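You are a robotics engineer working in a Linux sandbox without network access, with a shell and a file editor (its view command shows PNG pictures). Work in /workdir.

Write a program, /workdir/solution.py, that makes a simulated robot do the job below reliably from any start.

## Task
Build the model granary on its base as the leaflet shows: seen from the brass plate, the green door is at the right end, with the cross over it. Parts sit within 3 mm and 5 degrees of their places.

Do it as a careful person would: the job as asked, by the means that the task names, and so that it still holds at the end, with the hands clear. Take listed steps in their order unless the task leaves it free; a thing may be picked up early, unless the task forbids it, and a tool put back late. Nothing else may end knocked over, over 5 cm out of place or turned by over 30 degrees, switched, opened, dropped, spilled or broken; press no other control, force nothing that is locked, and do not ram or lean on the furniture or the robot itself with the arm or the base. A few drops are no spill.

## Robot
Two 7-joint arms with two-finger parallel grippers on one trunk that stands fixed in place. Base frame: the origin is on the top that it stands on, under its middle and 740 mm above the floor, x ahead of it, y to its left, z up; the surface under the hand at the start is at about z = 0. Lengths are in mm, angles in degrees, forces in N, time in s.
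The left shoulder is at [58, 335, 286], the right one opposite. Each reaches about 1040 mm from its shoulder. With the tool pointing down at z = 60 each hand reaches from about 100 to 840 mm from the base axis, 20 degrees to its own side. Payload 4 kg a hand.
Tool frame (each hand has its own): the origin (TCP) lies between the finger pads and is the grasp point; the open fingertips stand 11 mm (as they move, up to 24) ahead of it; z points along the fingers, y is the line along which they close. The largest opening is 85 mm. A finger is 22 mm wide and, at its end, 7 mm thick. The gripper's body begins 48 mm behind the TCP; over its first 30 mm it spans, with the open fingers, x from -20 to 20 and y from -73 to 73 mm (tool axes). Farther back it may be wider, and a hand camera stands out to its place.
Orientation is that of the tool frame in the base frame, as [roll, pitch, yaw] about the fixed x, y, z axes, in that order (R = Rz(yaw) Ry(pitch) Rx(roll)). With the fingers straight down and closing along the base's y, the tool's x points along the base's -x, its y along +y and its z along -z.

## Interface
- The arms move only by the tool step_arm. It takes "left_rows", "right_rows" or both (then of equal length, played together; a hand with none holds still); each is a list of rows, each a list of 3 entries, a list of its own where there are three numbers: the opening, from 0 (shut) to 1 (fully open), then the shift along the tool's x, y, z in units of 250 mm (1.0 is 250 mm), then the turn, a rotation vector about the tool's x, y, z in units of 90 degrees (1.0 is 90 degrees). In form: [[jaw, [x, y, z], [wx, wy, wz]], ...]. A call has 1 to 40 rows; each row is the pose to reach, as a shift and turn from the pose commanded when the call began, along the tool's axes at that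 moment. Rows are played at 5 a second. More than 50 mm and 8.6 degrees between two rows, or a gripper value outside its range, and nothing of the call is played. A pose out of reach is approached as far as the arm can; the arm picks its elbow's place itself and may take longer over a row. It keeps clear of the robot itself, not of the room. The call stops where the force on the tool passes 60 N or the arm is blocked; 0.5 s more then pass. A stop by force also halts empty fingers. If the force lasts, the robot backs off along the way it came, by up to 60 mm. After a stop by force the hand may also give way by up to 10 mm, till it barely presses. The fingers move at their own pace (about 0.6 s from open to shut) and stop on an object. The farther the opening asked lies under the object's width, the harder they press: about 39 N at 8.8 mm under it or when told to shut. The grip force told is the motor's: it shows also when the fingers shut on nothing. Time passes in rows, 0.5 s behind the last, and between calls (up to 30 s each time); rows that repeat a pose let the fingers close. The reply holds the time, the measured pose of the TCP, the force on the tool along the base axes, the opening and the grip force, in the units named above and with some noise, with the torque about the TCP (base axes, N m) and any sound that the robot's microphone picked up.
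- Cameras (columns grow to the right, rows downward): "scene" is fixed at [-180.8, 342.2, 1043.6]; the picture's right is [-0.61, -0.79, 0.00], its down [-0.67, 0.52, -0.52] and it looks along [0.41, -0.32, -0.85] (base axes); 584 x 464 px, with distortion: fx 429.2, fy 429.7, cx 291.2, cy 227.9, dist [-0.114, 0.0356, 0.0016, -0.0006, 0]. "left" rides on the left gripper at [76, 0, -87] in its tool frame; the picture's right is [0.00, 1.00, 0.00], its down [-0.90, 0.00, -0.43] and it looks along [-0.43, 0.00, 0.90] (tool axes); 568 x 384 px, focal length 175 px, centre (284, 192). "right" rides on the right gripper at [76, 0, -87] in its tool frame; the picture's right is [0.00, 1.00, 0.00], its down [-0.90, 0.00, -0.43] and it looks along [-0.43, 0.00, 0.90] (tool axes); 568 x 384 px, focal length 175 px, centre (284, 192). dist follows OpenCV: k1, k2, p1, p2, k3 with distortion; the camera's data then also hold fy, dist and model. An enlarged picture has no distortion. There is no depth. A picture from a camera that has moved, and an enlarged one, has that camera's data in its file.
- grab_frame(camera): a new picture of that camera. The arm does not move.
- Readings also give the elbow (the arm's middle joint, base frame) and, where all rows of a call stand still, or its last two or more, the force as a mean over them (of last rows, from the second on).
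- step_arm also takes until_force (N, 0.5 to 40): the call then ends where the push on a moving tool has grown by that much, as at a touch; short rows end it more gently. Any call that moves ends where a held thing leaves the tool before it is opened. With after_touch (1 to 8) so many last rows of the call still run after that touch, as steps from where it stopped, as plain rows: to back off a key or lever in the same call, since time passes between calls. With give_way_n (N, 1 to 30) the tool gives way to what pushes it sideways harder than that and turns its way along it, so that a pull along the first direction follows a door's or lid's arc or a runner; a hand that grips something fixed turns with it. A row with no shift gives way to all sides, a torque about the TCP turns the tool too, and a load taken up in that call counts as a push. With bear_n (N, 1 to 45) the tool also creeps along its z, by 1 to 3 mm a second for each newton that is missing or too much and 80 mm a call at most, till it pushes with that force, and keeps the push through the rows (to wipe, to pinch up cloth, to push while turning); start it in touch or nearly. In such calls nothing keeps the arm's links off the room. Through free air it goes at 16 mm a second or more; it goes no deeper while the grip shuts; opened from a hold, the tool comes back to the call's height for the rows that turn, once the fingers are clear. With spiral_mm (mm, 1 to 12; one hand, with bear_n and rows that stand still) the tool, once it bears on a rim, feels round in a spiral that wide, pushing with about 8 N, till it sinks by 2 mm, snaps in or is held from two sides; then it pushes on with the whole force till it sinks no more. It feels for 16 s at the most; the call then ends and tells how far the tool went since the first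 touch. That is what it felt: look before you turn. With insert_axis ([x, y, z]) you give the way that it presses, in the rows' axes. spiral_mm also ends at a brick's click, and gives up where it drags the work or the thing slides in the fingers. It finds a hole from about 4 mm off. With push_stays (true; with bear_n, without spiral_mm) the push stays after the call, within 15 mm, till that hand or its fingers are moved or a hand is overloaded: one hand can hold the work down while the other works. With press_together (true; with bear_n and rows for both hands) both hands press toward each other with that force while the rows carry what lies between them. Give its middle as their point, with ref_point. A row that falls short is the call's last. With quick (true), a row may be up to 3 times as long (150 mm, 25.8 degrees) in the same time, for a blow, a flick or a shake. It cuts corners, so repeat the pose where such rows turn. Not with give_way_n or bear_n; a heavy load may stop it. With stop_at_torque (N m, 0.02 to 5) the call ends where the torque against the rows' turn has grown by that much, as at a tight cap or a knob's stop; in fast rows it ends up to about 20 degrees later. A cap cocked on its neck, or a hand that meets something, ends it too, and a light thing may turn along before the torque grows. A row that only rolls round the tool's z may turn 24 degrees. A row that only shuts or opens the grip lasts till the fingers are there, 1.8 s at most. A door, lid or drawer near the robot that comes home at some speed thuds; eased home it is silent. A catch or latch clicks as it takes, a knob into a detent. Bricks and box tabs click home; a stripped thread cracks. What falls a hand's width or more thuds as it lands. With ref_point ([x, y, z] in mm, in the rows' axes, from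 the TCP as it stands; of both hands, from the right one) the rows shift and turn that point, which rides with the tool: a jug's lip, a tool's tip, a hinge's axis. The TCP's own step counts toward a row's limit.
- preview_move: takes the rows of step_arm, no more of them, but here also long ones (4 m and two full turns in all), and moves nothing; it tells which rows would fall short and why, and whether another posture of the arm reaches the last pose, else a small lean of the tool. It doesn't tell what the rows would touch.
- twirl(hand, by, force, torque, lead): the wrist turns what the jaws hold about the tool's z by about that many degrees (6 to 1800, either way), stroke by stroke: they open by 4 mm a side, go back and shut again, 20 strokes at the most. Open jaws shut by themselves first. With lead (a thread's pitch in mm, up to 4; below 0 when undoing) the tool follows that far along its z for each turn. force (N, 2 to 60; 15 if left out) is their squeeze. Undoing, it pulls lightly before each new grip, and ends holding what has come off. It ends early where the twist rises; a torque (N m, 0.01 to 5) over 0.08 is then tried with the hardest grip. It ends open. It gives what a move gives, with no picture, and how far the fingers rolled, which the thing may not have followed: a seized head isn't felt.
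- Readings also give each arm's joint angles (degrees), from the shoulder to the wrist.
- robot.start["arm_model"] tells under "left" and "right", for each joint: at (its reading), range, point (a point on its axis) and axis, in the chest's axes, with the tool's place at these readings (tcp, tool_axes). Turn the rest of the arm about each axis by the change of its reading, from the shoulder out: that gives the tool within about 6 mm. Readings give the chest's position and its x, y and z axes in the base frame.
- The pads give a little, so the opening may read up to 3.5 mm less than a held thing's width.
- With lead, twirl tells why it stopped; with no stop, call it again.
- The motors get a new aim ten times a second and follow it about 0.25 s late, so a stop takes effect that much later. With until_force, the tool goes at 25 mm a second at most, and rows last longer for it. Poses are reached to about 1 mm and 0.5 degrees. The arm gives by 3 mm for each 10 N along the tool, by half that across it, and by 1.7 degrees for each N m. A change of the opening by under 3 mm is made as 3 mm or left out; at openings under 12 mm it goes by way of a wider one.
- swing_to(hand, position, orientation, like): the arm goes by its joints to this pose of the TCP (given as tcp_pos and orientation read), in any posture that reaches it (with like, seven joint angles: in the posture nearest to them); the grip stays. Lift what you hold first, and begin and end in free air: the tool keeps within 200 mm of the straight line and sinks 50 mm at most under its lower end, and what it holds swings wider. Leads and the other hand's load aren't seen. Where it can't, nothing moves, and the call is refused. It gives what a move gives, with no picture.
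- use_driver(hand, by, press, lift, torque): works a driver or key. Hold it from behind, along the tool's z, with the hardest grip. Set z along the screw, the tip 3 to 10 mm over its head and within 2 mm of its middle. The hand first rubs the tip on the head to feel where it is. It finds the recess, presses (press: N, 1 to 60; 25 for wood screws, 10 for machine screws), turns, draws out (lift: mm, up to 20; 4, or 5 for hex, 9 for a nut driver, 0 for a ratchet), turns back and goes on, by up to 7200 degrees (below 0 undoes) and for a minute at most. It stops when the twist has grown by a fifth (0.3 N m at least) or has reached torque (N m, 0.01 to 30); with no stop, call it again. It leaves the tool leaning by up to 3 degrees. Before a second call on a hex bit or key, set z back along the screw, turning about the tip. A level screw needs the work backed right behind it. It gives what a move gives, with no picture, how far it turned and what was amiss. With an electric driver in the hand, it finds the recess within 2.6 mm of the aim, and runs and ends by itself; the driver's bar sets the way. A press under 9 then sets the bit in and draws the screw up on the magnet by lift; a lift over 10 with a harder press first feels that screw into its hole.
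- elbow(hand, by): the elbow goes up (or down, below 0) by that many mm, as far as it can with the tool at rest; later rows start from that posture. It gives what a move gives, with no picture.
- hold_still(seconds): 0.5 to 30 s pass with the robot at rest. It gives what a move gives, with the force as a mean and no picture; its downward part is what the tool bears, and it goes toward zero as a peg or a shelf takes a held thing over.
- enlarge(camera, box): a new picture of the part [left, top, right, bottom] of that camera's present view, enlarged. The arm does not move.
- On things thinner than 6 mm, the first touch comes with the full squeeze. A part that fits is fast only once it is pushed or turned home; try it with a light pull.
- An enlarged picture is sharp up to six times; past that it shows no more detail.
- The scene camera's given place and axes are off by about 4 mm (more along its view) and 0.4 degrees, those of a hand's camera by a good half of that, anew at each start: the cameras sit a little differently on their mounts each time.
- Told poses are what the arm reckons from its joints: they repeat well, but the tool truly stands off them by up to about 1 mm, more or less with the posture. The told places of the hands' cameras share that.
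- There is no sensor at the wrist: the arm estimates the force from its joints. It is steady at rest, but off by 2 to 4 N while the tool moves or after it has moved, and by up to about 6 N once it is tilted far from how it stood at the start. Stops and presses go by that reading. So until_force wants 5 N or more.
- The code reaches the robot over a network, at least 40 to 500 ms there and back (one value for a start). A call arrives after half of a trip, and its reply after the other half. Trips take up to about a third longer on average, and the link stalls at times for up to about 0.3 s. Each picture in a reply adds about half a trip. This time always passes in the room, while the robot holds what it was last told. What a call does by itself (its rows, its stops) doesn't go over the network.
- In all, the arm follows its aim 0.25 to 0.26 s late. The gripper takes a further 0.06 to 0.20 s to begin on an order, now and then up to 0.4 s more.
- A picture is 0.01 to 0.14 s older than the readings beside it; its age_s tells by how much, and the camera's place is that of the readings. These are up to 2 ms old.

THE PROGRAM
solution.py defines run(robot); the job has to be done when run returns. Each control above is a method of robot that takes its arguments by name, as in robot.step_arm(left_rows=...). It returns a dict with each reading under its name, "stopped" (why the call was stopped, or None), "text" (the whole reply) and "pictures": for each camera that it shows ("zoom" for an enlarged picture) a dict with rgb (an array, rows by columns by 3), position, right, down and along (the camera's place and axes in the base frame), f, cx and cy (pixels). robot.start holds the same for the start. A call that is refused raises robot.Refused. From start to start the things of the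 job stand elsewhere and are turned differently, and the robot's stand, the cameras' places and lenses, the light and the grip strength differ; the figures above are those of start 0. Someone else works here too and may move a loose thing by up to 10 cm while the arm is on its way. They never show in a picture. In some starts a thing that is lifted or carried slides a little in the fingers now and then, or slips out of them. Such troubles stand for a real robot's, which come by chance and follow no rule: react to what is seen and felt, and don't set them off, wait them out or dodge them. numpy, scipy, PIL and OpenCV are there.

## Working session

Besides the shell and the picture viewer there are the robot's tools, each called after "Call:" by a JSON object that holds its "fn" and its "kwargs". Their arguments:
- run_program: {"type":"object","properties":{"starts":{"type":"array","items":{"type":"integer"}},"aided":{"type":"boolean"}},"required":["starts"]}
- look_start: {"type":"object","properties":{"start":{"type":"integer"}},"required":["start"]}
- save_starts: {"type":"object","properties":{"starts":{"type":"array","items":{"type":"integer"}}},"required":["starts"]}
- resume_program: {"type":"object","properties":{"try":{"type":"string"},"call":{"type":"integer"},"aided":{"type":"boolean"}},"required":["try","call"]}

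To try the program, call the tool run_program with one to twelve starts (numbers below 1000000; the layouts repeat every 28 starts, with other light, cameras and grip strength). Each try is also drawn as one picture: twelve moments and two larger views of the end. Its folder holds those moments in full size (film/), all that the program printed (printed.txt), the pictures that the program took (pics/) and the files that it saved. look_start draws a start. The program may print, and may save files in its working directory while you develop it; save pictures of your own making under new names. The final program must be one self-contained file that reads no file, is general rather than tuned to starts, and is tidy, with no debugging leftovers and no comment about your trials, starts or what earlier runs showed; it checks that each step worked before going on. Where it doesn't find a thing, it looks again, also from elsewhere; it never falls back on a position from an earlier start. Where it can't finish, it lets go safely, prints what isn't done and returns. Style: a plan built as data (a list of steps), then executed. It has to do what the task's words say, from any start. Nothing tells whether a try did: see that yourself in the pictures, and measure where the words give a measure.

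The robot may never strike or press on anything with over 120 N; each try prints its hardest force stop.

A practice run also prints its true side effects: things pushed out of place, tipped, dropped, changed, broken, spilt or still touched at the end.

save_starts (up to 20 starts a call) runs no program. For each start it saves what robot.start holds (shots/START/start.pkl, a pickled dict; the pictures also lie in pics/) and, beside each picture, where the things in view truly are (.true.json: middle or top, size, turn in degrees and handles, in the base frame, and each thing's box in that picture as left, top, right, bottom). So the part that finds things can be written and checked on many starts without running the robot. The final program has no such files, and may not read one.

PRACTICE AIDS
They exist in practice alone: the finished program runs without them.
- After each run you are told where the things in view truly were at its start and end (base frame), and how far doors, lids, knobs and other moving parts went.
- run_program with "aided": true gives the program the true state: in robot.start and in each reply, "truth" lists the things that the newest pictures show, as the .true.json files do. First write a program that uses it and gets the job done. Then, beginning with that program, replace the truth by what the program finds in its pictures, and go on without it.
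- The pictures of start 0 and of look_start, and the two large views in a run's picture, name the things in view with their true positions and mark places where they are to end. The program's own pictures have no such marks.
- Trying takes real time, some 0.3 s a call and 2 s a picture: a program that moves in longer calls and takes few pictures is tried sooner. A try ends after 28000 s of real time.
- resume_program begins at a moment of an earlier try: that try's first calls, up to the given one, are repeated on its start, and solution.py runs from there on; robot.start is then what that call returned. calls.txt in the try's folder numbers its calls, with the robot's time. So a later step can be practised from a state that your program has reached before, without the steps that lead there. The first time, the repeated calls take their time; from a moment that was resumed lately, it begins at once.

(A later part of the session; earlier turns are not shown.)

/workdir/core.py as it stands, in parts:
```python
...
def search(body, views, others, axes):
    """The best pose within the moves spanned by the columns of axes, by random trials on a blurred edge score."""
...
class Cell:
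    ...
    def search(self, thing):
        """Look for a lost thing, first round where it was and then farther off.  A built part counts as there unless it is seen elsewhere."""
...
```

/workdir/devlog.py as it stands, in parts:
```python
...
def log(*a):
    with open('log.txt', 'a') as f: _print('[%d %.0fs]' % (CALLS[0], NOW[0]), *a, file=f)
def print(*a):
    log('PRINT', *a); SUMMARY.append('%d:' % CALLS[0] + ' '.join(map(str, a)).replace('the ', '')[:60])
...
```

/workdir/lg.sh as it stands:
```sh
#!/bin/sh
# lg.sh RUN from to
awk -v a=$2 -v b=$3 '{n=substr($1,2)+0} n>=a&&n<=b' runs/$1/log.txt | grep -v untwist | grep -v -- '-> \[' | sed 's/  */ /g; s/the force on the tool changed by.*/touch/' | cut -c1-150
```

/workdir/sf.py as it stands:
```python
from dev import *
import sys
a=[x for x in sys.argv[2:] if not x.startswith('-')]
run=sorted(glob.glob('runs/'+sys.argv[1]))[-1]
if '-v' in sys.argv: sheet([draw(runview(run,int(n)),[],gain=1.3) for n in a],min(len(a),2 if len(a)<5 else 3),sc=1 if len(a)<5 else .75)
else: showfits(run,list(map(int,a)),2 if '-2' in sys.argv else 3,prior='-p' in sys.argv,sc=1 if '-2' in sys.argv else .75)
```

Call:
{"fn": "run_program", "kwargs": {"starts": [20,22,23,24,26,27,25,21,7,13,5,2], "aided": true}}

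```text
start 20: the program ran to its end; ended at 952 s after 804 calls; force stops 0; side effects: none; picture: runs/023_start20/film.png
truly, at the start (base frame, mm): granary base middle [272.0, -241.0, 11.0], turned -98.0 degrees; granary pillar middle [121.0, -91.0, 39.0], turned -70.0 degrees; pillar capstone middle [322.0, 174.0, 6.0], turned 137.0 degrees; granary pillar middle [463.0, -181.0, 39.0], turned 84.0 degrees; pillar capstone middle [329.0, 284.0, 6.0], turned -166.0 degrees; granary pillar middle [188.0, 179.0, 39.0], turned 118.0 degrees; pillar capstone middle [327.0, -54.0, 6.0], turned 64.0 degrees; granary pillar middle [380.0, 159.0, 39.0], turned -63.0 degrees; pillar capstone middle [359.0, 14.0, 6.0], turned -5.0 degrees; granary pillar middle [132.0, 246.0, 39.0], turned 82.0 degrees; pillar capstone middle [357.0, 84.0, 6.0], turned -47.0 degrees; granary pillar middle [398.0, -225.0, 39.0], turned -175.0 degrees; pillar capstone middle [408.0, 252.0, 6.0], turned -96.0 degrees; granary floor middle [8.0, -519.0, 19.0], turned 91.0 degrees; door gable middle [296.0, -555.0, 59.0], turned 64.0 degrees; plain gable middle [271.0, -605.0, 59.0], turned -116.0 degrees
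truly, at the end (base frame, mm): granary base middle [272.0, -241.0, 11.0], turned -98.0 degrees; pillar capstone middle [301.0, -245.0, 73.0], turned -36.0 degrees; granary pillar middle [244.0, -237.0, 50.0], turned 81.0 degrees; pillar capstone middle [289.0, -323.0, 73.0], turned 6.0 degrees; granary pillar middle [232.0, -315.0, 50.0], turned 172.0 degrees; pillar capstone middle [255.0, -160.0, 73.0], turned -111.0 degrees; granary pillar middle [301.0, -245.0, 50.0], turned 172.0 degrees; pillar capstone middle [312.0, -169.0, 73.0], turned 91.0 degrees; granary pillar middle [290.0, -323.0, 50.0], turned 82.0 degrees; pillar capstone middle [244.0, -238.0, 73.0], turned -86.0 degrees; granary pillar middle [312.0, -169.0, 50.0], turned 82.0 degrees; pillar capstone middle [231.0, -315.0, 73.0], turned -13.0 degrees; granary floor middle [272.0, -241.0, 97.0], turned -98.0 degrees; door gable middle [257.0, -344.0, 133.0], turned -98.0 degrees; roof cross middle [257.0, -345.0, 227.0], turned 82.0 degrees; roof pinnacle middle [287.0, -140.0, 224.0], turned -98.0 degrees
built 20 t 952 800:The granary is built.

start 22: the program ran to its end; ended at 918 s after 810 calls; force stops 0; side effects: none; picture: runs/023_start22/film.png
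truly, at the start (base frame, mm): granary base middle [469.0, -212.0, 11.0], turned -24.0 degrees; granary pillar middle [317.0, -54.0, 39.0], turned -75.0 degrees; pillar capstone middle [76.0, -218.0, 6.0], turned 158.0 degrees; granary pillar middle [130.0, 175.0, 39.0], turned -156.0 degrees; pillar capstone middle [182.0, -293.0, 6.0], turned -82.0 degrees; granary pillar middle [158.0, 114.0, 39.0], turned 136.0 degrees; granary pillar middle [115.0, 47.0, 39.0], turned 71.0 degrees; pillar capstone middle [137.0, -155.0, 6.0], turned -98.0 degrees; granary pillar middle [521.0, -91.0, 39.0], turned 126.0 degrees; pillar capstone middle [251.0, 10.0, 6.0], turned 40.0 degrees; granary pillar middle [312.0, -313.0, 39.0], turned -24.0 degrees; pillar capstone middle [100.0, -21.0, 6.0], turned -168.0 degrees; granary floor middle [642.0, -449.0, 19.0], turned 23.0 degrees; door gable middle [737.0, -247.0, 59.0], turned 149.0 degrees; plain gable middle [785.0, -276.0, 59.0], turned -31.0 degrees; roof cross middle [516.0, -32.0, 30.0], turned -159.0 degrees
truly, at the end (base frame, mm): granary base middle [469.0, -212.0, 11.0], turned -24.0 degrees; granary pillar middle [457.0, -238.0, 50.0], turned 66.0 degrees; pillar capstone middle [386.0, -206.0, 73.0], turned -75.0 degrees; granary pillar middle [529.0, -269.0, 50.0], turned 66.0 degrees; pillar capstone middle [457.0, -238.0, 73.0], turned -137.0 degrees; granary pillar middle [410.0, -152.0, 50.0], turned 66.0 degrees; granary pillar middle [386.0, -206.0, 50.0], turned 65.0 degrees; pillar capstone middle [529.0, -269.0, 73.0], turned -160.0 degrees; granary floor middle [469.0, -211.0, 97.0], turned -24.0 degrees; door gable middle [564.0, -253.0, 133.0], turned -24.0 degrees; plain gable middle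 [374.0, -168.0, 133.0], turned 155.0 degrees; roof cross middle [564.0, -253.0, 227.0], turned 157.0 degrees; roof pinnacle middle [374.0, -167.0, 224.0], turned 156.0 degrees; slatted wall middle [452.0, -244.0, 124.0], turned 156.0 degrees; slatted wall middle [484.0, -175.0, 124.0], turned 156.0 degrees; granary roof middle [468.0, -210.0, 178.0], turned -24.0 degrees
built 20 t 918 806:The granary is built.

start 23: the program ran to its end; ended at 983 s after 780 calls; force stops 0; side effects: none; picture: runs/023_start23/film.png
truly, at the start (base frame, mm): granary base middle [346.0, -220.0, 11.0], turned -82.0 degrees; granary pillar middle [160.0, 87.0, 10.0], turned 5.0 degrees; pillar capstone middle [372.0, 39.0, 6.0], turned 69.0 degrees; granary pillar middle [153.0, 195.0, 39.0], turned 113.0 degrees; pillar capstone middle [229.0, 229.0, 6.0], turned 64.0 degrees; granary pillar middle [458.0, -239.0, 39.0], turned -5.0 degrees; pillar capstone middle [195.0, 329.0, 6.0], turned -46.0 degrees; granary pillar middle [369.0, 139.0, 39.0], turned -5.0 degrees; pillar capstone middle [403.0, 337.0, 6.0], turned -67.0 degrees; granary pillar middle [181.0, -278.0, 39.0], turned -47.0 degrees; pillar capstone middle [324.0, 233.0, 6.0], turned -86.0 degrees; granary pillar middle [567.0, 255.0, 39.0], turned -52.0 degrees; pillar capstone middle [80.0, -84.0, 6.0], turned -83.0 degrees; granary floor middle [122.0, -518.0, 19.0], turned -159.0 degrees; door gable middle [456.0, -513.0, 59.0], turned 83.0 degrees; plain gable middle [449.0, -568.0, 59.0], turned -97.0 degrees
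truly, at the end (base frame, mm): granary base middle [346.0, -220.0, 11.0], turned -82.0 degrees; pillar capstone middle [307.0, -145.0, 73.0], turned 78.0 degrees; granary pillar middle [328.0, -301.0, 50.0], turned 98.0 degrees; granary pillar middle [308.0, -146.0, 50.0], turned -172.0 degrees; granary pillar middle [318.0, -223.0, 50.0], turned -83.0 degrees; pillar capstone middle [328.0, -300.0, 73.0], turned 31.0 degrees; granary pillar middle [365.0, -138.0, 50.0], turned -82.0 degrees; pillar capstone middle [317.0, -224.0, 73.0], turned -11.0 degrees; granary pillar middle [386.0, -293.0, 50.0], turned 7.0 degrees; granary floor middle [347.0, -219.0, 97.0], turned -82.0 degrees; door gable middle [362.0, -322.0, 133.0], turned -83.0 degrees; plain gable middle [334.0, -116.0, 133.0], turned 98.0 degrees; roof cross middle [505.0, -100.0, 30.0], turned 34.0 degrees; roof pinnacle middle [210.0, -366.0, 27.0], turned 70.0 degrees; slatted wall middle [565.0, -558.0, 38.0], turned -88.0 degrees; slatted wall middle [310.0, -224.0, 124.0], turned -82.0 degrees
built 16 t 983 237:pillar 4: pillar does not go in | 458:capstone 4: capstone is not where it was | 725:front wall: wall slipped out of fingers | 776:back wall: wall cannot be moved | 776:back wall: wall cannot be moved | 776:back wall: wall cannot be moved | 776:back wall: wall cannot be moved | 776:back wall: wall cannot be moved | 776:back wall: wall cannot be moved | 776:back wall: wall cannot be moved | 776:back wall: wall cannot be moved | 776:Stopped: no way is left for back wall.  Not done: back wall,

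start 24: the program ran to its end; ended at 1215 s after 1020 calls; force stops 0; side effects: none; picture: runs/023_start24/film.png
truly, at the start (base frame, mm): granary base middle [579.0, 47.0, 11.0], turned -4.0 degrees; granary pillar middle [216.0, -56.0, 39.0], turned 104.0 degrees; pillar capstone middle [237.0, -221.0, 6.0], turned 138.0 degrees; granary pillar middle [89.0, -4.0, 39.0], turned -124.0 degrees; pillar capstone middle [243.0, 314.0, 6.0], turned -23.0 degrees; granary pillar middle [492.0, -127.0, 39.0], turned 28.0 degrees; pillar capstone middle [103.0, -165.0, 6.0], turned -155.0 degrees; granary pillar middle [549.0, -75.0, 39.0], turned -163.0 degrees; pillar capstone middle [388.0, -145.0, 6.0], turned 69.0 degrees; granary pillar middle [370.0, -208.0, 39.0], turned 45.0 degrees; pillar capstone middle [197.0, 11.0, 6.0], turned -131.0 degrees; granary pillar middle [510.0, 166.0, 39.0], turned -113.0 degrees; pillar capstone middle [355.0, 94.0, 6.0], turned -179.0 degrees; granary floor middle [775.0, -201.0, 19.0], turned 78.0 degrees; door gable middle [836.0, 84.0, 59.0], turned 177.0 degrees; plain gable middle [892.0, 80.0, 59.0], turned -3.0 degrees
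truly, at the end (base frame, mm): granary base middle [574.0, 17.0, 11.0], turned -3.0 degrees; granary pillar middle [650.0, -16.0, 50.0], turned 87.0 degrees; pillar capstone middle [650.0, -16.0, 73.0], turned 0.0 degrees; granary pillar middle [653.0, 41.0, 50.0], turned -5.0 degrees; granary pillar middle [572.0, -11.0, 50.0], turned -3.0 degrees; granary pillar middle [495.0, -6.0, 50.0], turned 177.0 degrees; pillar capstone middle [497.0, 50.0, 73.0], turned 172.0 degrees; granary pillar middle [575.0, 46.0, 50.0], turned 177.0 degrees; pillar capstone middle [573.0, -11.0, 73.0], turned 52.0 degrees; granary pillar middle [498.0, 51.0, 50.0], turned -94.0 degrees; pillar capstone middle [495.0, -7.0, 73.0], turned 73.0 degrees; granary floor middle [575.0, 17.0, 97.0], turned -3.0 degrees; door gable middle [679.0, 11.0, 133.0], turned -3.0 degrees; plain gable middle [471.0, 24.0, 133.0], turned 176.0 degrees; roof cross middle [678.0, 10.0, 227.0], turned 176.0 degrees; roof pinnacle middle [470.0, 24.0, 224.0], turned -4.0 degrees
built 20 t 1215 124:pillar 1: base is not where it was | 227:pillar 3: pillar does not go in | 238:pillar 3: pillar does not go in | 924:pinnacle: pinnacle does not go in | 937:pinnacle: pinnacle does not go in | 967:centring roof: base is not where it was | 1016:The granary is built.

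start 26: the program ran to its end; ended at 1225 s after 848 calls; force stops 0; side effects: none; picture: runs/023_start26/film.png
truly, at the start (base frame, mm): granary base middle [331.0, -215.0, 11.0], turned -81.0 degrees; pillar capstone middle [144.0, 31.0, 6.0], turned 4.0 degrees; granary pillar middle [369.0, 89.0, 39.0], turned -159.0 degrees; pillar capstone middle [350.0, 148.0, 6.0], turned 109.0 degrees; granary pillar middle [497.0, -190.0, 39.0], turned -169.0 degrees; pillar capstone middle [516.0, 260.0, 6.0], turned -39.0 degrees; granary pillar middle [569.0, -247.0, 39.0], turned -77.0 degrees; pillar capstone middle [423.0, 355.0, 6.0], turned -81.0 degrees; granary pillar middle [194.0, 328.0, 39.0], turned 86.0 degrees; pillar capstone middle [152.0, 141.0, 6.0], turned 28.0 degrees; granary pillar middle [93.0, 66.0, 39.0], turned -77.0 degrees; pillar capstone middle [297.0, 228.0, 6.0], turned -71.0 degrees; granary floor middle [133.0, -527.0, 19.0], turned 129.0 degrees; door gable middle [436.0, -448.0, 59.0], turned 92.0 degrees; plain gable middle [438.0, -504.0, 59.0], turned -88.0 degrees; roof cross middle [347.0, -376.0, 7.0], turned -32.0 degrees
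truly, at the end (base frame, mm): granary base middle [331.0, -215.0, 11.0], turned -81.0 degrees; granary pillar middle [291.0, -142.0, 50.0], turned -81.0 degrees; granary pillar middle [360.0, -211.0, 50.0], turned 99.0 degrees; pillar capstone middle [349.0, -134.0, 73.0], turned -17.0 degrees; granary pillar middle [348.0, -134.0, 50.0], turned 99.0 degrees; pillar capstone middle [314.0, -297.0, 73.0], turned 42.0 degrees; granary pillar middle [303.0, -220.0, 50.0], turned 99.0 degrees; pillar capstone middle [373.0, -288.0, 73.0], turned 166.0 degrees; granary pillar middle [372.0, -288.0, 50.0], turned -171.0 degrees; granary pillar middle [314.0, -297.0, 50.0], turned -171.0 degrees; pillar capstone middle [360.0, -211.0, 73.0], turned 178.0 degrees; granary floor middle [331.0, -216.0, 97.0], turned -81.0 degrees; door gable middle [348.0, -318.0, 133.0], turned -81.0 degrees; plain gable middle [316.0, -113.0, 133.0], turned 99.0 degrees; roof cross middle [348.0, -318.0, 227.0], turned 99.0 degrees; roof pinnacle middle [316.0, -113.0, 224.0], turned 99.0 degrees
built 20 t 1224 469:capstone 5: capstone does not go in | 844:The granary is built.

start 27: the program ran to its end; ended at 1478 s after 1071 calls; force stops 0; side effects: none; picture: runs/023_start27/film.png
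truly, at the start (base frame, mm): granary base middle [595.0, -81.0, 11.0], turned -8.0 degrees; granary pillar middle [411.0, 25.0, 39.0], turned 117.0 degrees; pillar capstone middle [143.0, -242.0, 6.0], turned -35.0 degrees; granary pillar middle [273.0, 42.0, 39.0], turned -30.0 degrees; pillar capstone middle [167.0, 175.0, 6.0], turned -113.0 degrees; granary pillar middle [343.0, 43.0, 39.0], turned 47.0 degrees; pillar capstone middle [326.0, -204.0, 6.0], turned -80.0 degrees; granary pillar middle [607.0, 38.0, 39.0], turned 95.0 degrees; pillar capstone middle [218.0, -1.0, 6.0], turned -96.0 degrees; granary pillar middle [517.0, -256.0, 39.0], turned -106.0 degrees; pillar capstone middle [613.0, 107.0, 6.0], turned 26.0 degrees; granary pillar middle [399.0, -22.0, 39.0], turned 133.0 degrees; pillar capstone middle [98.0, 98.0, 6.0], turned 105.0 degrees; granary floor middle [905.0, -321.0, 19.0], turned 69.0 degrees; door gable middle [846.0, -1.0, 59.0], turned 179.0 degrees; plain gable middle [902.0, -2.0, 59.0], turned -1.0 degrees
truly, at the end (base frame, mm): granary base middle [595.0, -81.0, 11.0], turned -8.0 degrees; granary pillar middle [600.0, -51.0, 50.0], turned 82.0 degrees; pillar capstone middle [669.0, -120.0, 73.0], turned -148.0 degrees; granary pillar middle [676.0, -62.0, 50.0], turned -99.0 degrees; granary pillar middle [669.0, -120.0, 50.0], turned -98.0 degrees; pillar capstone middle [513.0, -99.0, 73.0], turned -47.0 degrees; granary pillar middle [522.0, -40.0, 50.0], turned 82.0 degrees; pillar capstone middle [591.0, -110.0, 73.0], turned -29.0 degrees; granary pillar middle [591.0, -110.0, 50.0], turned -8.0 degrees; pillar capstone middle [522.0, -40.0, 73.0], turned -163.0 degrees; granary pillar middle [514.0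, -99.0, 50.0], turned -8.0 degrees; granary floor middle [595.0, -81.0, 97.0], turned 172.0 degrees; door gable middle [698.0, -96.0, 133.0], turned -8.0 degrees; plain gable middle [492.0, -67.0, 133.0], turned 172.0 degrees; roof cross middle [698.0, -97.0, 227.0], turned 172.0 degrees; roof pinnacle middle [493.0, -67.0, 224.0], turned 172.0 degrees
built 20 t 1477 184:pillar 3: pillar slipped out of fingers | 613:door gable: door gable slipped out of fingers | 765:front wall: wall does not go in | 779:front wall: wall does not go in | 796:front wall: wall does not go in | 810:front wall: wall does not go in | 1064:The granary is built.

start 25: the program ran to its end; ended at 1161 s after 863 calls; force stops 0; side effects: none; picture: runs/023_start25/film.png
truly, at the start (base frame, mm): granary base middle [362.0, 219.0, 11.0], turned 165.0 degrees; granary pillar middle [396.0, 601.0, 39.0], turned 3.0 degrees; pillar capstone middle [277.0, 572.0, 6.0], turned 86.0 degrees; granary pillar middle [200.0, 397.0, 39.0], turned 68.0 degrees; pillar capstone middle [511.0, 750.0, 6.0], turned 86.0 degrees; granary pillar middle [508.0, 597.0, 39.0], turned -164.0 degrees; pillar capstone middle [249.0, 742.0, 6.0], turned 147.0 degrees; granary pillar middle [410.0, 317.0, 39.0], turned 158.0 degrees; pillar capstone middle [486.0, 493.0, 6.0], turned 18.0 degrees; granary pillar middle [322.0, 352.0, 39.0], turned 79.0 degrees; pillar capstone middle [599.0, 601.0, 6.0], turned 58.0 degrees; granary pillar middle [343.0, 587.0, 39.0], turned -129.0 degrees; pillar capstone middle [745.0, 531.0, 6.0], turned 80.0 degrees; granary floor middle [173.0, -110.0, 19.0], turned -128.0 degrees; door gable middle [370.0, -62.0, 59.0], turned 71.0 degrees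; plain gable middle [352.0, -115.0, 59.0], turned -109.0 degrees
truly, at the end (base frame, mm): granary base middle [362.0, 219.0, 11.0], turned 165.0 degrees; granary pillar middle [294.0, 267.0, 50.0], turned -15.0 degrees; pillar capstone middle [430.0, 170.0, 73.0], turned 26.0 degrees; granary pillar middle [369.0, 247.0, 50.0], turned -16.0 degrees; pillar capstone middle [278.0, 210.0, 73.0], turned 72.0 degrees; granary pillar middle [278.0, 211.0, 50.0], turned 74.0 degrees; pillar capstone middle [294.0, 267.0, 73.0], turned -94.0 degrees; granary pillar middle [445.0, 225.0, 50.0], turned -15.0 degrees; pillar capstone middle [445.0, 226.0, 73.0], turned 17.0 degrees; granary pillar middle [429.0, 169.0, 50.0], turned -106.0 degrees; pillar capstone middle [370.0, 247.0, 73.0], turned -170.0 degrees; granary pillar middle [354.0, 190.0, 50.0], turned -16.0 degrees; pillar capstone middle [355.0, 191.0, 73.0], turned -6.0 degrees; granary floor middle [361.0, 217.0, 97.0], turned -15.0 degrees; door gable middle [261.0, 245.0, 133.0], turned 165.0 degrees; plain gable middle [462.0, 189.0, 133.0], turned -15.0 degrees
built 20 t 1161 295:capstone 1: capstone slipped out of fingers | 548:floor: floor slipped out of fingers | 859:The granary is built.

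start 21: the program ran to its end; ended at 1161 s after 926 calls; force stops 0; side effects: none; picture: runs/023_start21/film.png
truly, at the start (base frame, mm): granary base middle [183.0, 64.0, 11.0], turned -79.0 degrees; granary pillar middle [151.0, 289.0, 39.0], turned -69.0 degrees; pillar capstone middle [175.0, 380.0, 6.0], turned -174.0 degrees; granary pillar middle [235.0, 436.0, 39.0], turned 78.0 degrees; pillar capstone middle [138.0, 549.0, 6.0], turned -118.0 degrees; granary pillar middle [381.0, 382.0, 39.0], turned -176.0 degrees; pillar capstone middle [530.0, 495.0, 6.0], turned 167.0 degrees; granary pillar middle [446.0, 86.0, 39.0], turned 129.0 degrees; pillar capstone middle [323.0, 502.0, 6.0], turned -100.0 degrees; granary pillar middle [296.0, 417.0, 39.0], turned -44.0 degrees; pillar capstone middle [392.0, 460.0, 6.0], turned -128.0 degrees; granary pillar middle [473.0, 157.0, 39.0], turned 118.0 degrees; pillar capstone middle [387.0, 204.0, 6.0], turned -86.0 degrees; granary floor middle [176.0, -162.0, 19.0], turned 175.0 degrees; door gable middle [384.0, -229.0, 59.0], turned 89.0 degrees; plain gable middle [384.0, -285.0, 59.0], turned -91.0 degrees
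truly, at the end (base frame, mm): granary base middle [183.0, 64.0, 11.0], turned -79.0 degrees; granary pillar middle [228.0, -7.0, 50.0], turned 102.0 degrees; granary pillar middle [212.0, 70.0, 50.0], turned -78.0 degrees; pillar capstone middle [229.0, -6.0, 73.0], turned -140.0 degrees; granary pillar middle [197.0, 147.0, 50.0], turned -169.0 degrees; pillar capstone middle [211.0, 70.0, 73.0], turned -59.0 degrees; granary pillar middle [171.0, -18.0, 50.0], turned -168.0 degrees; pillar capstone middle [155.0, 59.0, 73.0], turned -119.0 degrees; granary pillar middle [156.0, 59.0, 50.0], turned -169.0 degrees; pillar capstone middle [198.0, 147.0, 73.0], turned -128.0 degrees; granary floor middle [183.0, 63.0, 97.0], turned -78.0 degrees; plain gable middle [163.0, 166.0, 133.0], turned 102.0 degrees; roof cross middle [204.0, -39.0, 227.0], turned 101.0 degrees; roof pinnacle middle [163.0, 166.0, 224.0], turned 101.0 degrees; granary roof middle [184.0, 64.0, 178.0], turned 101.0 degrees
built 20 t 1160 649:back wall: wall slipped out of fingers | 732:roof: roof slipped out of fingers | 767:roof: roof slipped out of fingers | 921:The granary is built.

start 7: the program ran to its end; ended at 1296 s after 985 calls; force stops 0; side effects: none; picture: runs/023_start7/film.png
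truly, at the start (base frame, mm): granary base middle [154.0, 173.0, 11.0], turned 169.0 degrees; granary pillar middle [286.0, 315.0, 39.0], turned 4.0 degrees; pillar capstone middle [228.0, 668.0, 6.0], turned 34.0 degrees; granary pillar middle [362.0, 536.0, 39.0], turned 170.0 degrees; pillar capstone middle [504.0, 673.0, 6.0], turned 78.0 degrees; granary pillar middle [346.0, 259.0, 39.0], turned -50.0 degrees; pillar capstone middle [368.0, 423.0, 6.0], turned 105.0 degrees; granary pillar middle [85.0, 511.0, 39.0], turned -160.0 degrees; pillar capstone middle [402.0, 783.0, 6.0], turned 43.0 degrees; granary pillar middle [383.0, 320.0, 39.0], turned -156.0 degrees; pillar capstone middle [145.0, 418.0, 6.0], turned 134.0 degrees; granary pillar middle [373.0, 481.0, 39.0], turned 127.0 degrees; pillar capstone middle [350.0, 690.0, 6.0], turned -78.0 degrees; granary floor middle [276.0, -56.0, 19.0], turned -88.0 degrees; door gable middle [410.0, -75.0, 59.0], turned 78.0 degrees; plain gable middle [399.0, -130.0, 59.0], turned -102.0 degrees
truly, at the end (base frame, mm): granary base middle [154.0, 173.0, 11.0], turned 169.0 degrees; granary pillar middle [225.0, 128.0, 50.0], turned -11.0 degrees; pillar capstone middle [160.0, 201.0, 73.0], turned -82.0 degrees; granary pillar middle [72.0, 159.0, 50.0], turned 168.0 degrees; pillar capstone middle [84.0, 217.0, 73.0], turned -67.0 degrees; granary pillar middle [236.0, 186.0, 50.0], turned -11.0 degrees; pillar capstone middle [225.0, 129.0, 73.0], turned 108.0 degrees; granary pillar middle [148.0, 144.0, 50.0], turned -10.0 degrees; pillar capstone middle [72.0, 160.0, 73.0], turned -103.0 degrees; granary pillar middle [160.0, 201.0, 50.0], turned 169.0 degrees; granary pillar middle [84.0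, 217.0, 50.0], turned 78.0 degrees; pillar capstone middle [148.0, 145.0, 73.0], turned 166.0 degrees; granary floor middle [155.0, 172.0, 97.0], turned 168.0 degrees; plain gable middle [258.0, 152.0, 133.0], turned -11.0 degrees; roof cross middle [54.0, 193.0, 227.0], turned 168.0 degrees; roof pinnacle middle [258.0, 152.0, 224.0], turned 169.0 degrees
built 20 t 1296 980:The granary is built.

start 13: the program ran to its end; ended at 1511 s after 863 calls; force stops 0; side effects: none; picture: runs/023_start13/film.png
truly, at the start (base frame, mm): granary base middle [327.0, -119.0, 11.0], turned -75.0 degrees; granary pillar middle [311.0, 315.0, 39.0], turned 130.0 degrees; pillar capstone middle [175.0, 343.0, 6.0], turned -98.0 degrees; granary pillar middle [334.0, 161.0, 12.0], turned -93.0 degrees; pillar capstone middle [28.0, 137.0, 6.0], turned -114.0 degrees; granary pillar middle [73.0, 70.0, 39.0], turned -154.0 degrees; pillar capstone middle [177.0, 261.0, 6.0], turned -83.0 degrees; granary pillar middle [454.0, -126.0, 39.0], turned 164.0 degrees; pillar capstone middle [33.0, 217.0, 6.0], turned 132.0 degrees; granary pillar middle [188.0, -191.0, 39.0], turned 115.0 degrees; pillar capstone middle [274.0, 376.0, 6.0], turned -104.0 degrees; granary pillar middle [135.0, -84.0, 39.0], turned -46.0 degrees; pillar capstone middle [366.0, 441.0, 6.0], turned -85.0 degrees; granary floor middle [213.0, -439.0, 19.0], turned 18.0 degrees; door gable middle [457.0, -328.0, 59.0], turned 89.0 degrees; plain gable middle [456.0, -384.0, 59.0], turned -91.0 degrees
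truly, at the end (base frame, mm): granary base middle [327.0, -119.0, 11.0], turned -75.0 degrees; granary pillar middle [376.0, -186.0, 50.0], turned -165.0 degrees; granary pillar middle [355.0, -111.0, 50.0], turned 15.0 degrees; granary pillar middle [319.0, -202.0, 50.0], turned -165.0 degrees; granary pillar middle [334.0, -35.0, 50.0], turned 15.0 degrees; granary pillar middle [299.0, -127.0, 50.0], turned 107.0 degrees; pillar capstone middle [319.0, -202.0, 73.0], turned -39.0 degrees; granary pillar middle [279.0, -51.0, 50.0], turned 15.0 degrees; pillar capstone middle [376.0, -187.0, 73.0], turned 33.0 degrees; granary floor middle [328.0, -118.0, 97.0], turned 105.0 degrees; door gable middle [355.0, -218.0, 133.0], turned -75.0 degrees; plain gable middle [300.0, -18.0, 133.0], turned 105.0 degrees; roof cross middle [354.0, -219.0, 227.0], turned 106.0 degrees; roof pinnacle middle [300.0, -18.0, 224.0], turned 105.0 degrees; slatted wall middle [291.0, -128.0, 124.0], turned -75.0 degrees; granary roof middle [328.0, -118.0, 178.0], turned -75.0 degrees
built 20 t 1510 539:floor: base is not where it was | 858:The granary is built.

start 5: the program ran to its end; ended at 996 s after 780 calls; force stops 0; side effects: none; picture: runs/023_start5/film.png
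truly, at the start (base frame, mm): granary base middle [338.0, -263.0, 11.0], turned -162.0 degrees; granary pillar middle [357.0, 9.0, 39.0], turned 42.0 degrees; pillar capstone middle [113.0, -200.0, 6.0], turned -66.0 degrees; granary pillar middle [209.0, -172.0, 39.0], turned -177.0 degrees; pillar capstone middle [90.0, 226.0, 6.0], turned -33.0 degrees; granary pillar middle [310.0, -150.0, 39.0], turned -53.0 degrees; pillar capstone middle [329.0, 174.0, 6.0], turned 31.0 degrees; granary pillar middle [68.0, 57.0, 39.0], turned 46.0 degrees; pillar capstone middle [330.0, 305.0, 6.0], turned -125.0 degrees; granary pillar middle [261.0, 279.0, 39.0], turned -25.0 degrees; pillar capstone middle [135.0, 158.0, 6.0], turned -142.0 degrees; granary pillar middle [378.0, -118.0, 39.0], turned 8.0 degrees; pillar capstone middle [204.0, 192.0, 6.0], turned -97.0 degrees; granary floor middle [211.0, -589.0, 19.0], turned -122.0 degrees; door gable middle [476.0, -455.0, 59.0], turned 103.0 degrees; plain gable middle [489.0, -510.0, 59.0], turned -77.0 degrees
truly, at the end (base frame, mm): granary base middle [338.0, -263.0, 11.0], turned -162.0 degrees; granary pillar middle [347.0, -291.0, 50.0], turned -163.0 degrees; granary pillar middle [330.0, -236.0, 50.0], turned 107.0 degrees; granary pillar middle [422.0, -268.0, 50.0], turned 107.0 degrees; pillar capstone middle [423.0, -268.0, 73.0], turned 154.0 degrees; granary pillar middle [255.0, -260.0, 50.0], turned 18.0 degrees; pillar capstone middle [272.0, -316.0, 73.0], turned -115.0 degrees; granary pillar middle [272.0, -315.0, 50.0], turned 17.0 degrees; granary pillar middle [404.0, -213.0, 50.0], turned -163.0 degrees; granary floor middle [339.0, -265.0, 97.0], turned -162.0 degrees; door gable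 middle [240.0, -297.0, 133.0], turned -163.0 degrees; plain gable middle [439.0, -234.0, 133.0], turned 18.0 degrees; roof cross middle [239.0, -297.0, 227.0], turned 17.0 degrees; roof pinnacle middle [438.0, -234.0, 224.0], turned 17.0 degrees; slatted wall middle [328.0, -229.0, 124.0], turned -162.0 degrees; slatted wall middle [350.0, -303.0, 124.0], turned -162.0 degrees
built 20 t 996 777:The granary is built.

start 2: the program ran to its end; ended at 1094 s after 900 calls; force stops 0; side effects: none; picture: runs/023_start2/film.png
truly, at the start (base frame, mm): granary base middle [334.0, 200.0, 11.0], turned -102.0 degrees; granary pillar middle [211.0, 158.0, 39.0], turned -51.0 degrees; pillar capstone middle [360.0, 637.0, 6.0], turned 67.0 degrees; granary pillar middle [216.0, 759.0, 39.0], turned 72.0 degrees; pillar capstone middle [385.0, 741.0, 6.0], turned -137.0 degrees; granary pillar middle [241.0, 282.0, 39.0], turned -55.0 degrees; pillar capstone middle [512.0, 630.0, 6.0], turned -16.0 degrees; granary pillar middle [473.0, 236.0, 39.0], turned -69.0 degrees; pillar capstone middle [430.0, 577.0, 6.0], turned -103.0 degrees; granary pillar middle [542.0, 269.0, 39.0], turned -166.0 degrees; pillar capstone middle [496.0, 766.0, 6.0], turned 91.0 degrees; granary pillar middle [528.0, 192.0, 39.0], turned -140.0 degrees; pillar capstone middle [215.0, 515.0, 6.0], turned 14.0 degrees; granary floor middle [153.0, -139.0, 19.0], turned -127.0 degrees; door gable middle [377.0, -87.0, 59.0], turned 71.0 degrees; plain gable middle [359.0, -140.0, 59.0], turned -109.0 degrees
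truly, at the end (base frame, mm): granary base middle [334.0, 200.0, 11.0], turned -102.0 degrees; pillar capstone middle [307.0, 205.0, 73.0], turned 129.0 degrees; granary pillar middle [347.0, 118.0, 50.0], turned -12.0 degrees; pillar capstone middle [290.0, 130.0, 73.0], turned -25.0 degrees; granary pillar middle [290.0, 130.0, 50.0], turned -103.0 degrees; pillar capstone middle [365.0, 193.0, 73.0], turned -110.0 degrees; granary pillar middle [323.0, 283.0, 50.0], turned -102.0 degrees; pillar capstone middle [381.0, 270.0, 73.0], turned -9.0 degrees; granary pillar middle [380.0, 270.0, 50.0], turned 168.0 degrees; pillar capstone middle [347.0, 118.0, 73.0], turned 4.0 degrees; granary pillar middle [364.0, 194.0, 50.0], turned -12.0 degrees; granary floor middle [335.0, 200.0, 97.0], turned -102.0 degrees; door gable middle [313.0, 98.0, 133.0], turned -102.0 degrees; plain gable middle [358.0, 301.0, 133.0], turned 78.0 degrees; roof cross middle [314.0, 97.0, 227.0], turned -102.0 degrees; roof pinnacle middle [358.0, 301.0, 224.0], turned -102.0 degrees
built 20 t 1094 95:pillar 1: pillar slipped out of fingers | 286:pillar 5: pillar slipped out of fingers | 896:The granary is built.
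```

```bash
cd /workdir; export OMP_NUM_THREADS=1; tar czf bak/023.tgz src; python ev.py '023*' -m; ./lg.sh 023_start23 715 778 | grep -v -E "home_in|STEP|cannot" | cut -c1-130
```

```text
start13 20 worst 1.9 floo(-0.7 1.7 -0.3)m[-2.3 -0.1 -1.1] fron? back? roof? cros? pinn?
start2 20 worst 2.3 caps(-0.6 1.5 -0.5)m[-1.2 -1.2  0.8] caps(0.1 2.3 -0.5)m[-1.4 -0.3  0.6] fron? back? roof? cros? pinn?
start20 20 worst 1.2 fron? back? roof? cros? pinn?
start21 20 worst 1.7 caps(-0.4 1.6 -0.5)m[ 0.1 -0.1  1.5] caps(-0.2 1.6 -0.5)m[-0.2 -0.2  1.4] fron? back? roof? cros? pinn?
start22 20 worst 1.4 fron? back? roof? pinn?
start23 16 worst 1.8 door(-0.2 1.8 -0.0)m[-0.6  0.6 -0.2] fron?
start24 20 worst 1.7 caps(-1.4 -0.8 -0.5)m[ 2.6 -0.5  2.9] caps(-1.2 1.0 -0.5)m[ 1.2 -1.9  2.4] fron? back? roof? cros? pinn?
start25 20 worst 1.8 caps(0.7 1.5 -0.5)m[ 1.2 -1.1  2.2] floo(0.5 1.7 -0.3)m[ 0.5 -0.5  0.1] plai(-0.5 1.8 -0.0)m[-0.2 -0.9 -0.2] fron? back? roof? cros? pinn?
start26 20 worst 1.8 caps(-1.6 0.7 -0.5)m[-0.1  1.1  1.6] fron? back? roof? pinn?
start27 20 worst 1.2 fron? back? roof? cros? pinn?
start5 20 worst 2.7 caps(-0.7 2.1 -0.5)m[-0.1  0.2  1.1] caps(-1.6 0.8 -0.5)m[-0.5 -0.2  2. ] caps(-1.2 1.7 -0.5)m[-0.7  0.4  2. ] floo(-0.4 1.7 -0.3)m[-0.3 -0.1  0.2] door(-0.1 2.3 -0.0)m[-0.2 -0.1 -0.6] plai(-1.3 2.3 -0.0)m[-0.9 -0.2  0.1] fron? back? roof? cros? pinn?
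start7 20 worst 1.8 plai(-1.8 0.1 -0.0)m[2.9 0.  1.1] fron? back? roof? cros? pinn?
[717 894s] fit#268 measure wall moved [-0.92 0.23 -0.57 0. 0. 0. ] su 0.89 n 167
[719 898s] descend short 0.0 err [ 0.35 0.16 0.21 -0.11 0.2 0.08] F [0.6 0.6 1.7]
[720 899s] jaw -3.9 -> 5.9 44N F [0.8 0.7 1.6]
[723 902s] fit#269 measure_load wall moved [-0.19 0. -0.33 0.01 -0.21 0.13] su 0.71 n 67
[723 902s] fit#270 measure_load wall moved [-0.31 -0.02 0.41 0.02 -0.34 0.08] su 0.80 n 68
[723 902s] fit#271 measure_load wall moved [-0.23 -0.01 0.14 0.01 -0.26 -0.02] su 0.60 n 69
[723 902s] fit#272 measure_load wall moved [-0.09 -0.08 -0.67 -1.17 -0.46 0.14] su 0.80 n 69
[723 902s] fit#273 measure_load wall moved [-0.14 0.75 -0.04 -1.12 -0.53 0.1 ] su 0.83 n 70
[725 904s] step_arm STOP stopped in row 4 (right hand): the held thing left the tool; the commanded pose is now the measured one [
[725 904s] SLIP wall at [ 569.75 -556.14 188.05] width 0.0
[725 904s] PRINT front wall: the wall slipped out of the fingers
[727 906s] search wall [ 569.75 -556.14 188.05]
[743 919s] found wall [ 559.98 -557.3 69.68] up [ 0.17 0.01 -0.98] lost []
[743 919s] pick wall [ 610.13 -553.86 6.7 ] right cost 0.0 tilt 0 width 6.1 rise 12 exit [0. 0. 1.]
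[752 935s] fit#274 measure wall moved [-1.39 -0.02 -0.24 0. 0. 0.12] su 0.82 n 167
[754 938s] descend short 0.0 err [ 0.16 -0.02 -0.22 -0.1 -0. -0.14] F [ 0.3 -1.8 1.5]
[755 940s] jaw -3.9 -> 5.9 43N F [ 0.6 -1.8 1.6]
[758 942s] fit#275 measure_load wall moved [-0.24 -0.04 -0.58 0.01 -0.27 0.12] su 0.72 n 67
[758 942s] fit#276 measure_load wall moved [-0.3 -0.01 0.28 0.01 -0.34 0.02] su 0.72 n 68
[758 942s] fit#277 measure_load wall moved [-0.22 -0.01 0.13 0.01 -0.25 -0.03] su 0.57 n 69
[758 942s] fit#278 measure_load wall moved [-0.09 -0.35 -0.6 -0.45 -0.49 0.08] su 0.74 n 67
[758 942s] fit#279 measure_load wall moved [-0.13 0.36 -0.1 -0.66 -0.56 0.03] su 0.78 n 68
[765 950s] fit#280 measure door gable moved [-0.71 -0.15 -0.4 -0. 0. -0.21] su 0.58 n 151
[765 950s] fit#281 measure plain gable moved [-0.38 0.69 -0.23 -0. 0. -0.06] su 0.67 n 276
[766 950s] fit#282 measure_load wall moved [-0.07 0.02 -0.4 0.01 -0.08 -0.11] su 0.77 n 66
[766 950s] fit#283 measure_load wall moved [-0.07 -0.01 0.25 0.01 -0.08 -0.16] su 0.80 n 68
[766 950s] fit#284 measure_load wall moved [ 0.01 0. 0.23 -0. 0. -0.2 ] su 0.64 n 71
[766 950s] fit#285 measure_load wall moved [-0. -0.26 -0.61 -0.53 -0.23 -0.17] su 0.78 n 67
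[766 950s] fit#286 measure_load wall moved [-0.09 0.43 -0.17 -0.79 -0.24 -0.16] su 0.84 n 67
[768 955s] descend short 0.0 err [ 0.46 0.07 0.4 -0.02 -0. -0.05] F [0.9 0.2 0.3]
[769 955s] fit#287 measure_load wall moved [-0.09 0.03 -0.42 0.01 -0.09 -0.02] su 0.83 n 66
[769 955s] fit#288 measure_load wall moved [-0.12 -0.02 0.48 0.02 -0.14 0.07] su 0.82 n 68
[769 955s] fit#289 measure_load wall moved [-0.17 -0.02 0.48 0.03 -0.2 0.27] su 0.63 n 68
[769 955s] fit#290 measure_load wall moved [-0.01 -0.2 -0.59 -0.51 -0.22 -0.02] su 0.84 n 67
[769 955s] fit#291 measure_load wall moved [-0.12 0.57 0.09 -0.57 -0.27 0. ] su 0.88 n 70
[770 960s] descend short 0.0 err [ 0.38 -0.32 1.5 -0.12 -0.21 -0.08] F [ 1.2 -0.8 2.2]
[776 965s] fit#292 measure wall moved [-0.84 -0.02 -0.34 -0.05 -0.01 0.1 ] su 0.81 n 201
[776 965s] fit#293 measure wall moved [-0.22 -0. 0.17 0.14 -0.17 0.05] su 0.81 n 201
[776 965s] placed front wall off [-0.22 -0. 0.17 0.14 -0.17 0.05] in base [ -0.88 -37.61 90.5 ]
[776 965s] PRINT Stopped: no way is left for back wall. Not done: back wall, centring the floor, roof, cross, pinnacle, centring t
```

```bash
cd /workdir; export OMP_NUM_THREADS=1; cat > lg.sh <<'E'
#!/bin/sh
# lg.sh RUN from to
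awk -v a=$2 -v b=$3 '{n=substr($1,2)+0} n>=a&&n<=b' runs/$1/log.txt | grep -v untwist | grep -v -- '-> \[' | grep -v STEP | python3 -c "
import sys,re
L=[re.sub(r'\s+',' ',l).strip() for l in sys.stdin]; out=[]
for l in L:
    l=re.sub(r'the force on the tool changed by.*','touch',l); l=re.sub(r'^\[(\d+) \d+s\]',r'\1',l); l=re.sub(r'(?<!su )(-?\d+\.\d*)',lambda m:'%g'%(round(float(m.group(1)),1)+0),l).replace('[ ','[').replace(' ]',']').replace('measure_load','load').replace(' moved','')
    if ' load ' in l and out and ' load ' in out[-1] and l.split()[0]==out[-1].split()[0]: out[-1]+=' '+re.search(r'su 0(\S+)',l).group(1)
    else: out.append(l[:140])
print('\n'.join(out))"
E
./lg.sh 023_start27 745 830; python sf.py 023_start27 -v 763 765 777 779
```

```text
745 home_in err [-0.2 -0.3 0.1 -0.2 0 -0.1]
746 descend short 0 err [-0.3 0 -0.6 -0.1 0 0] F [1.5 -2.6 -1.2]
747 jaw -3.9 -> 6.1 35N F [1.5 -2.6 -1]
750 fit#277 load wall [0 -0.1 -0.2 0.1 0 -0.2] su 0.79 n 75 .83 .79 .80 .83
757 fit#282 measure door gable [0.4 -0.6 -0.4 0 0 -0.3] su 0.68 n 282
757 fit#283 measure plain gable [0.4 -0.6 0.1 0 0 -0.1] su 0.69 n 91
758 fit#284 load wall [0 0.1 -0.1 -0.1 0 0] su 0.78 n 75 .79 .77 .77 .80
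760 home_in err [0.1 -0.2 0.6 0.1 0.2 0.2]
761 descend short 0 err [0.7 -0.5 3.8 -0.2 0.2 0.2] F [2.4 -1.2 2.3]
762 fit#289 load wall [0 -0.2 -0.3 0.2 0 -0.1] su 0.68 n 75 .75 .79 .68 .75
763 step_arm STOP stopped in row 15 (left hand): touch
763 descend short 23 err [0.5 -0.8 23 0.2 0 0.2] F [2.1 -1.9 -0.6]
764 fit#294 load wall [0 -0.2 -0.2 0.2 0 0.1] su 0.72 n 70 .75 .72 .73 .76
765 PRINT front wall: the wall does not go in
771 fit#299 measure door gable [-0.2 0 -0.3 0 0 0] su 0.65 n 265
771 fit#300 measure plain gable [-0.8 -0.1 0 0 0 -0.3] su 0.72 n 87
772 fit#301 load wall [0 -0.1 -0.2 0.1 0 0.2] su 0.56 n 70 .67 .71 .55 .61
774 home_in err [0.3 0.3 0.5 -0.1 -0.1 -0.3]
775 descend short 0 err [0.4 -0.4 0.7 -0.1 -0.2 -0.3] F [-0.1 -1.7 -0.9]
776 fit#306 load wall [0 -0.3 -0.1 0.3 0 -0.1] su 0.66 n 70 .71 .65 .67 .68
777 step_arm STOP stopped in row 22 (left hand): touch
777 descend short 13.9 err [0.8 -0.7 13.9 -0.2 0.1 0.2] F [0.5 -0.9 0.6]
778 fit#311 load wall [0 -0.3 0 0.3 0 0.2] su 0.73 n 71 .69 .64 .74 .72
779 PRINT front wall: the wall does not go in
785 fit#316 measure door gable [0.3 -0.3 0.1 0 0 0.1] su 0.64 n 263
785 fit#317 measure plain gable [0.3 -0.2 0.2 0 0 -0.1] su 0.70 n 89
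786 fit#318 load wall [0 -0.1 0 0.1 0 0] su 0.64 n 73 .67 .66 .65 .67
791 home_in err [-0.7 -0.5 0.1 0.1 -0.1 0.3]
792 descend short 0 err [0.1 0.3 -0.4 0 0 0.3] F [1.6 -2.9 -0.3]
793 fit#323 load wall [0 -0.2 -0.2 0.2 0 -0.1] su 0.62 n 71 .67 .67 .64 .66
794 step_arm STOP stopped in row 22 (left hand): touch
794 descend short 13 err [1 -0.1 12.9 -0.2 0.1 0.3] F [1.5 -1.6 0.2]
795 fit#328 load wall [0 -0.3 -0.1 0.3 0 0] su 0.72 n 70 .70 .60 .74 .73
796 PRINT front wall: the wall does not go in
802 fit#333 measure door gable [-0.1 0.1 -0.3 0 0 0.1] su 0.64 n 258
802 fit#334 measure plain gable [-0.2 0 0.1 0 0 -0.1] su 0.72 n 91
803 fit#335 load wall [0 -0.1 -0.1 0.1 0 -0.1] su 0.65 n 72 .67 .66 .64 .65
805 home_in err [0 0.6 0.5 -0.3 -0.1 -0.3]
806 descend short 0 err [0.2 0.1 0 -0.3 0 -0.3] F [0.4 -1.7 -0.7]
807 fit#340 load wall [0 -0.2 0 0.2 0 0] su 0.65 n 70 .66 .65 .66 .66
808 step_arm STOP stopped in row 23 (left hand): touch
808 descend short 12.8 err [0.2 -1 12.7 -0.1 0.1 -0.2] F [0.3 -2.1 0.7]
809 fit#345 load wall [0 -0.1 -0.2 0.1 0 0.1] su 0.63 n 69 .67 .61 .63 .66
810 PRINT front wall: the wall does not go in
810 set_down wall [460.4 -286.8 0] up [0 0 1] cost 6 tilt 41
813 fit#350 load wall [0 -0.1 0 0.1 0 -0.1] su 0.69 n 69 .71 .70 .69 .70
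814 step_arm STOP stopped in row 6 (left hand): touch
814 descend short 4.5 err [0.5 -0.4 4.5 0.1 -0.6 0.1] F [0.8 -2.3 0.1]
816 pick wall [460.4 -286.8 0] right cost 0 tilt 0 width 6.1 rise 0 exit [0 0 1]
828 fit#355 measure wall [-1.5 -2.3 0.6 0 0 -1.6] su 0.83 n 205
830 home_in err [-0.4 -0.1 0.8 0.2 -0.1 -0.1]Traceback (most recent call last):
  File "/workdir/sf.py", line 5, in <module>
    if '-v' in sys.argv: sheet([draw(runview(run,int(n)),[],gain=1.3) for n in a],min(len(a),2 if len(a)<5 else 3),sc=1 if len(a)<5 else .75)
                                     ~~~~~~~^^^^^^^^^^^^
  File "/workdir/dev.py", line 109, in runview
    d=pickle.load(open(f'{run}/views/{n:04d}.pkl','rb')); d['rgb']=cv2.imdecode(d['jpg'],-1); v=toview(d,d['mount']); v.tint=d['tint']; v.name=f"{n} {d['hand']}"
                  ~~~~^^^^^^^^^^^^^^^^^^^^^^^^^^^^^^^^^
FileNotFoundError: [Errno 2] No such file or directory: 'runs/023_start27/views/0763.pkl'
```

```bash
cd /workdir; export OMP_NUM_THREADS=1; grep -A3 -E "^#(763|777|794|808) " runs/023_start27/replies.txt | grep -o -E "stopped in.{0,200}" ; ./lg.sh 023_start27 730 744 | grep pick; ./lg.sh 023_start27 831 900 | grep -E "descend|placed|pick"; python sf.py 023_start27 -v 757 778 771 809
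```

```text
735 pick wall [961.3 115.3 6.7] left cost 2.1 tilt 40 width 6.1 rise 12 exit [0 0 1]
831 descend short 0 err [-0.1 1.2 0 0.2 -0.1 -0.1] F [-0.5 2.1 0]
846 descend short 0 err [0.2 -0.2 -0.2 -0.3 -0.1 0.1] F [1 -1.5 -0.1]
848 descend short 0 err [0.1 -0.8 -0.1 -0.2 0 0.1] F [0.8 0.2 1.3]
854 placed front wall off [0.3 -1.3 -0.5 -0.1 -0.1 0.1] in base [0.2 -39.5 89.8]
854 pick wall [963 155.3 6.7] left cost 1.2 tilt 40 width 6.1 rise 12 exit [0 0 1]
874 descend short 0 err [0.3 0.5 0 -0.1 0.1 0] F [1.4 -2.1 -0.8]
889 descend short 0 err [-0.2 0 -0.6 -0.1 0 0] F [1.1 -2.5 -0.4]
891 descend short 0 err [0.6 -0.2 1.4 0.1 0 -0.1] F [2 -1 2.1]
897 placed back wall off [0.4 -0.9 1.3 0.1 -0.2 0.1] in base [1.3 36 91.5]
```

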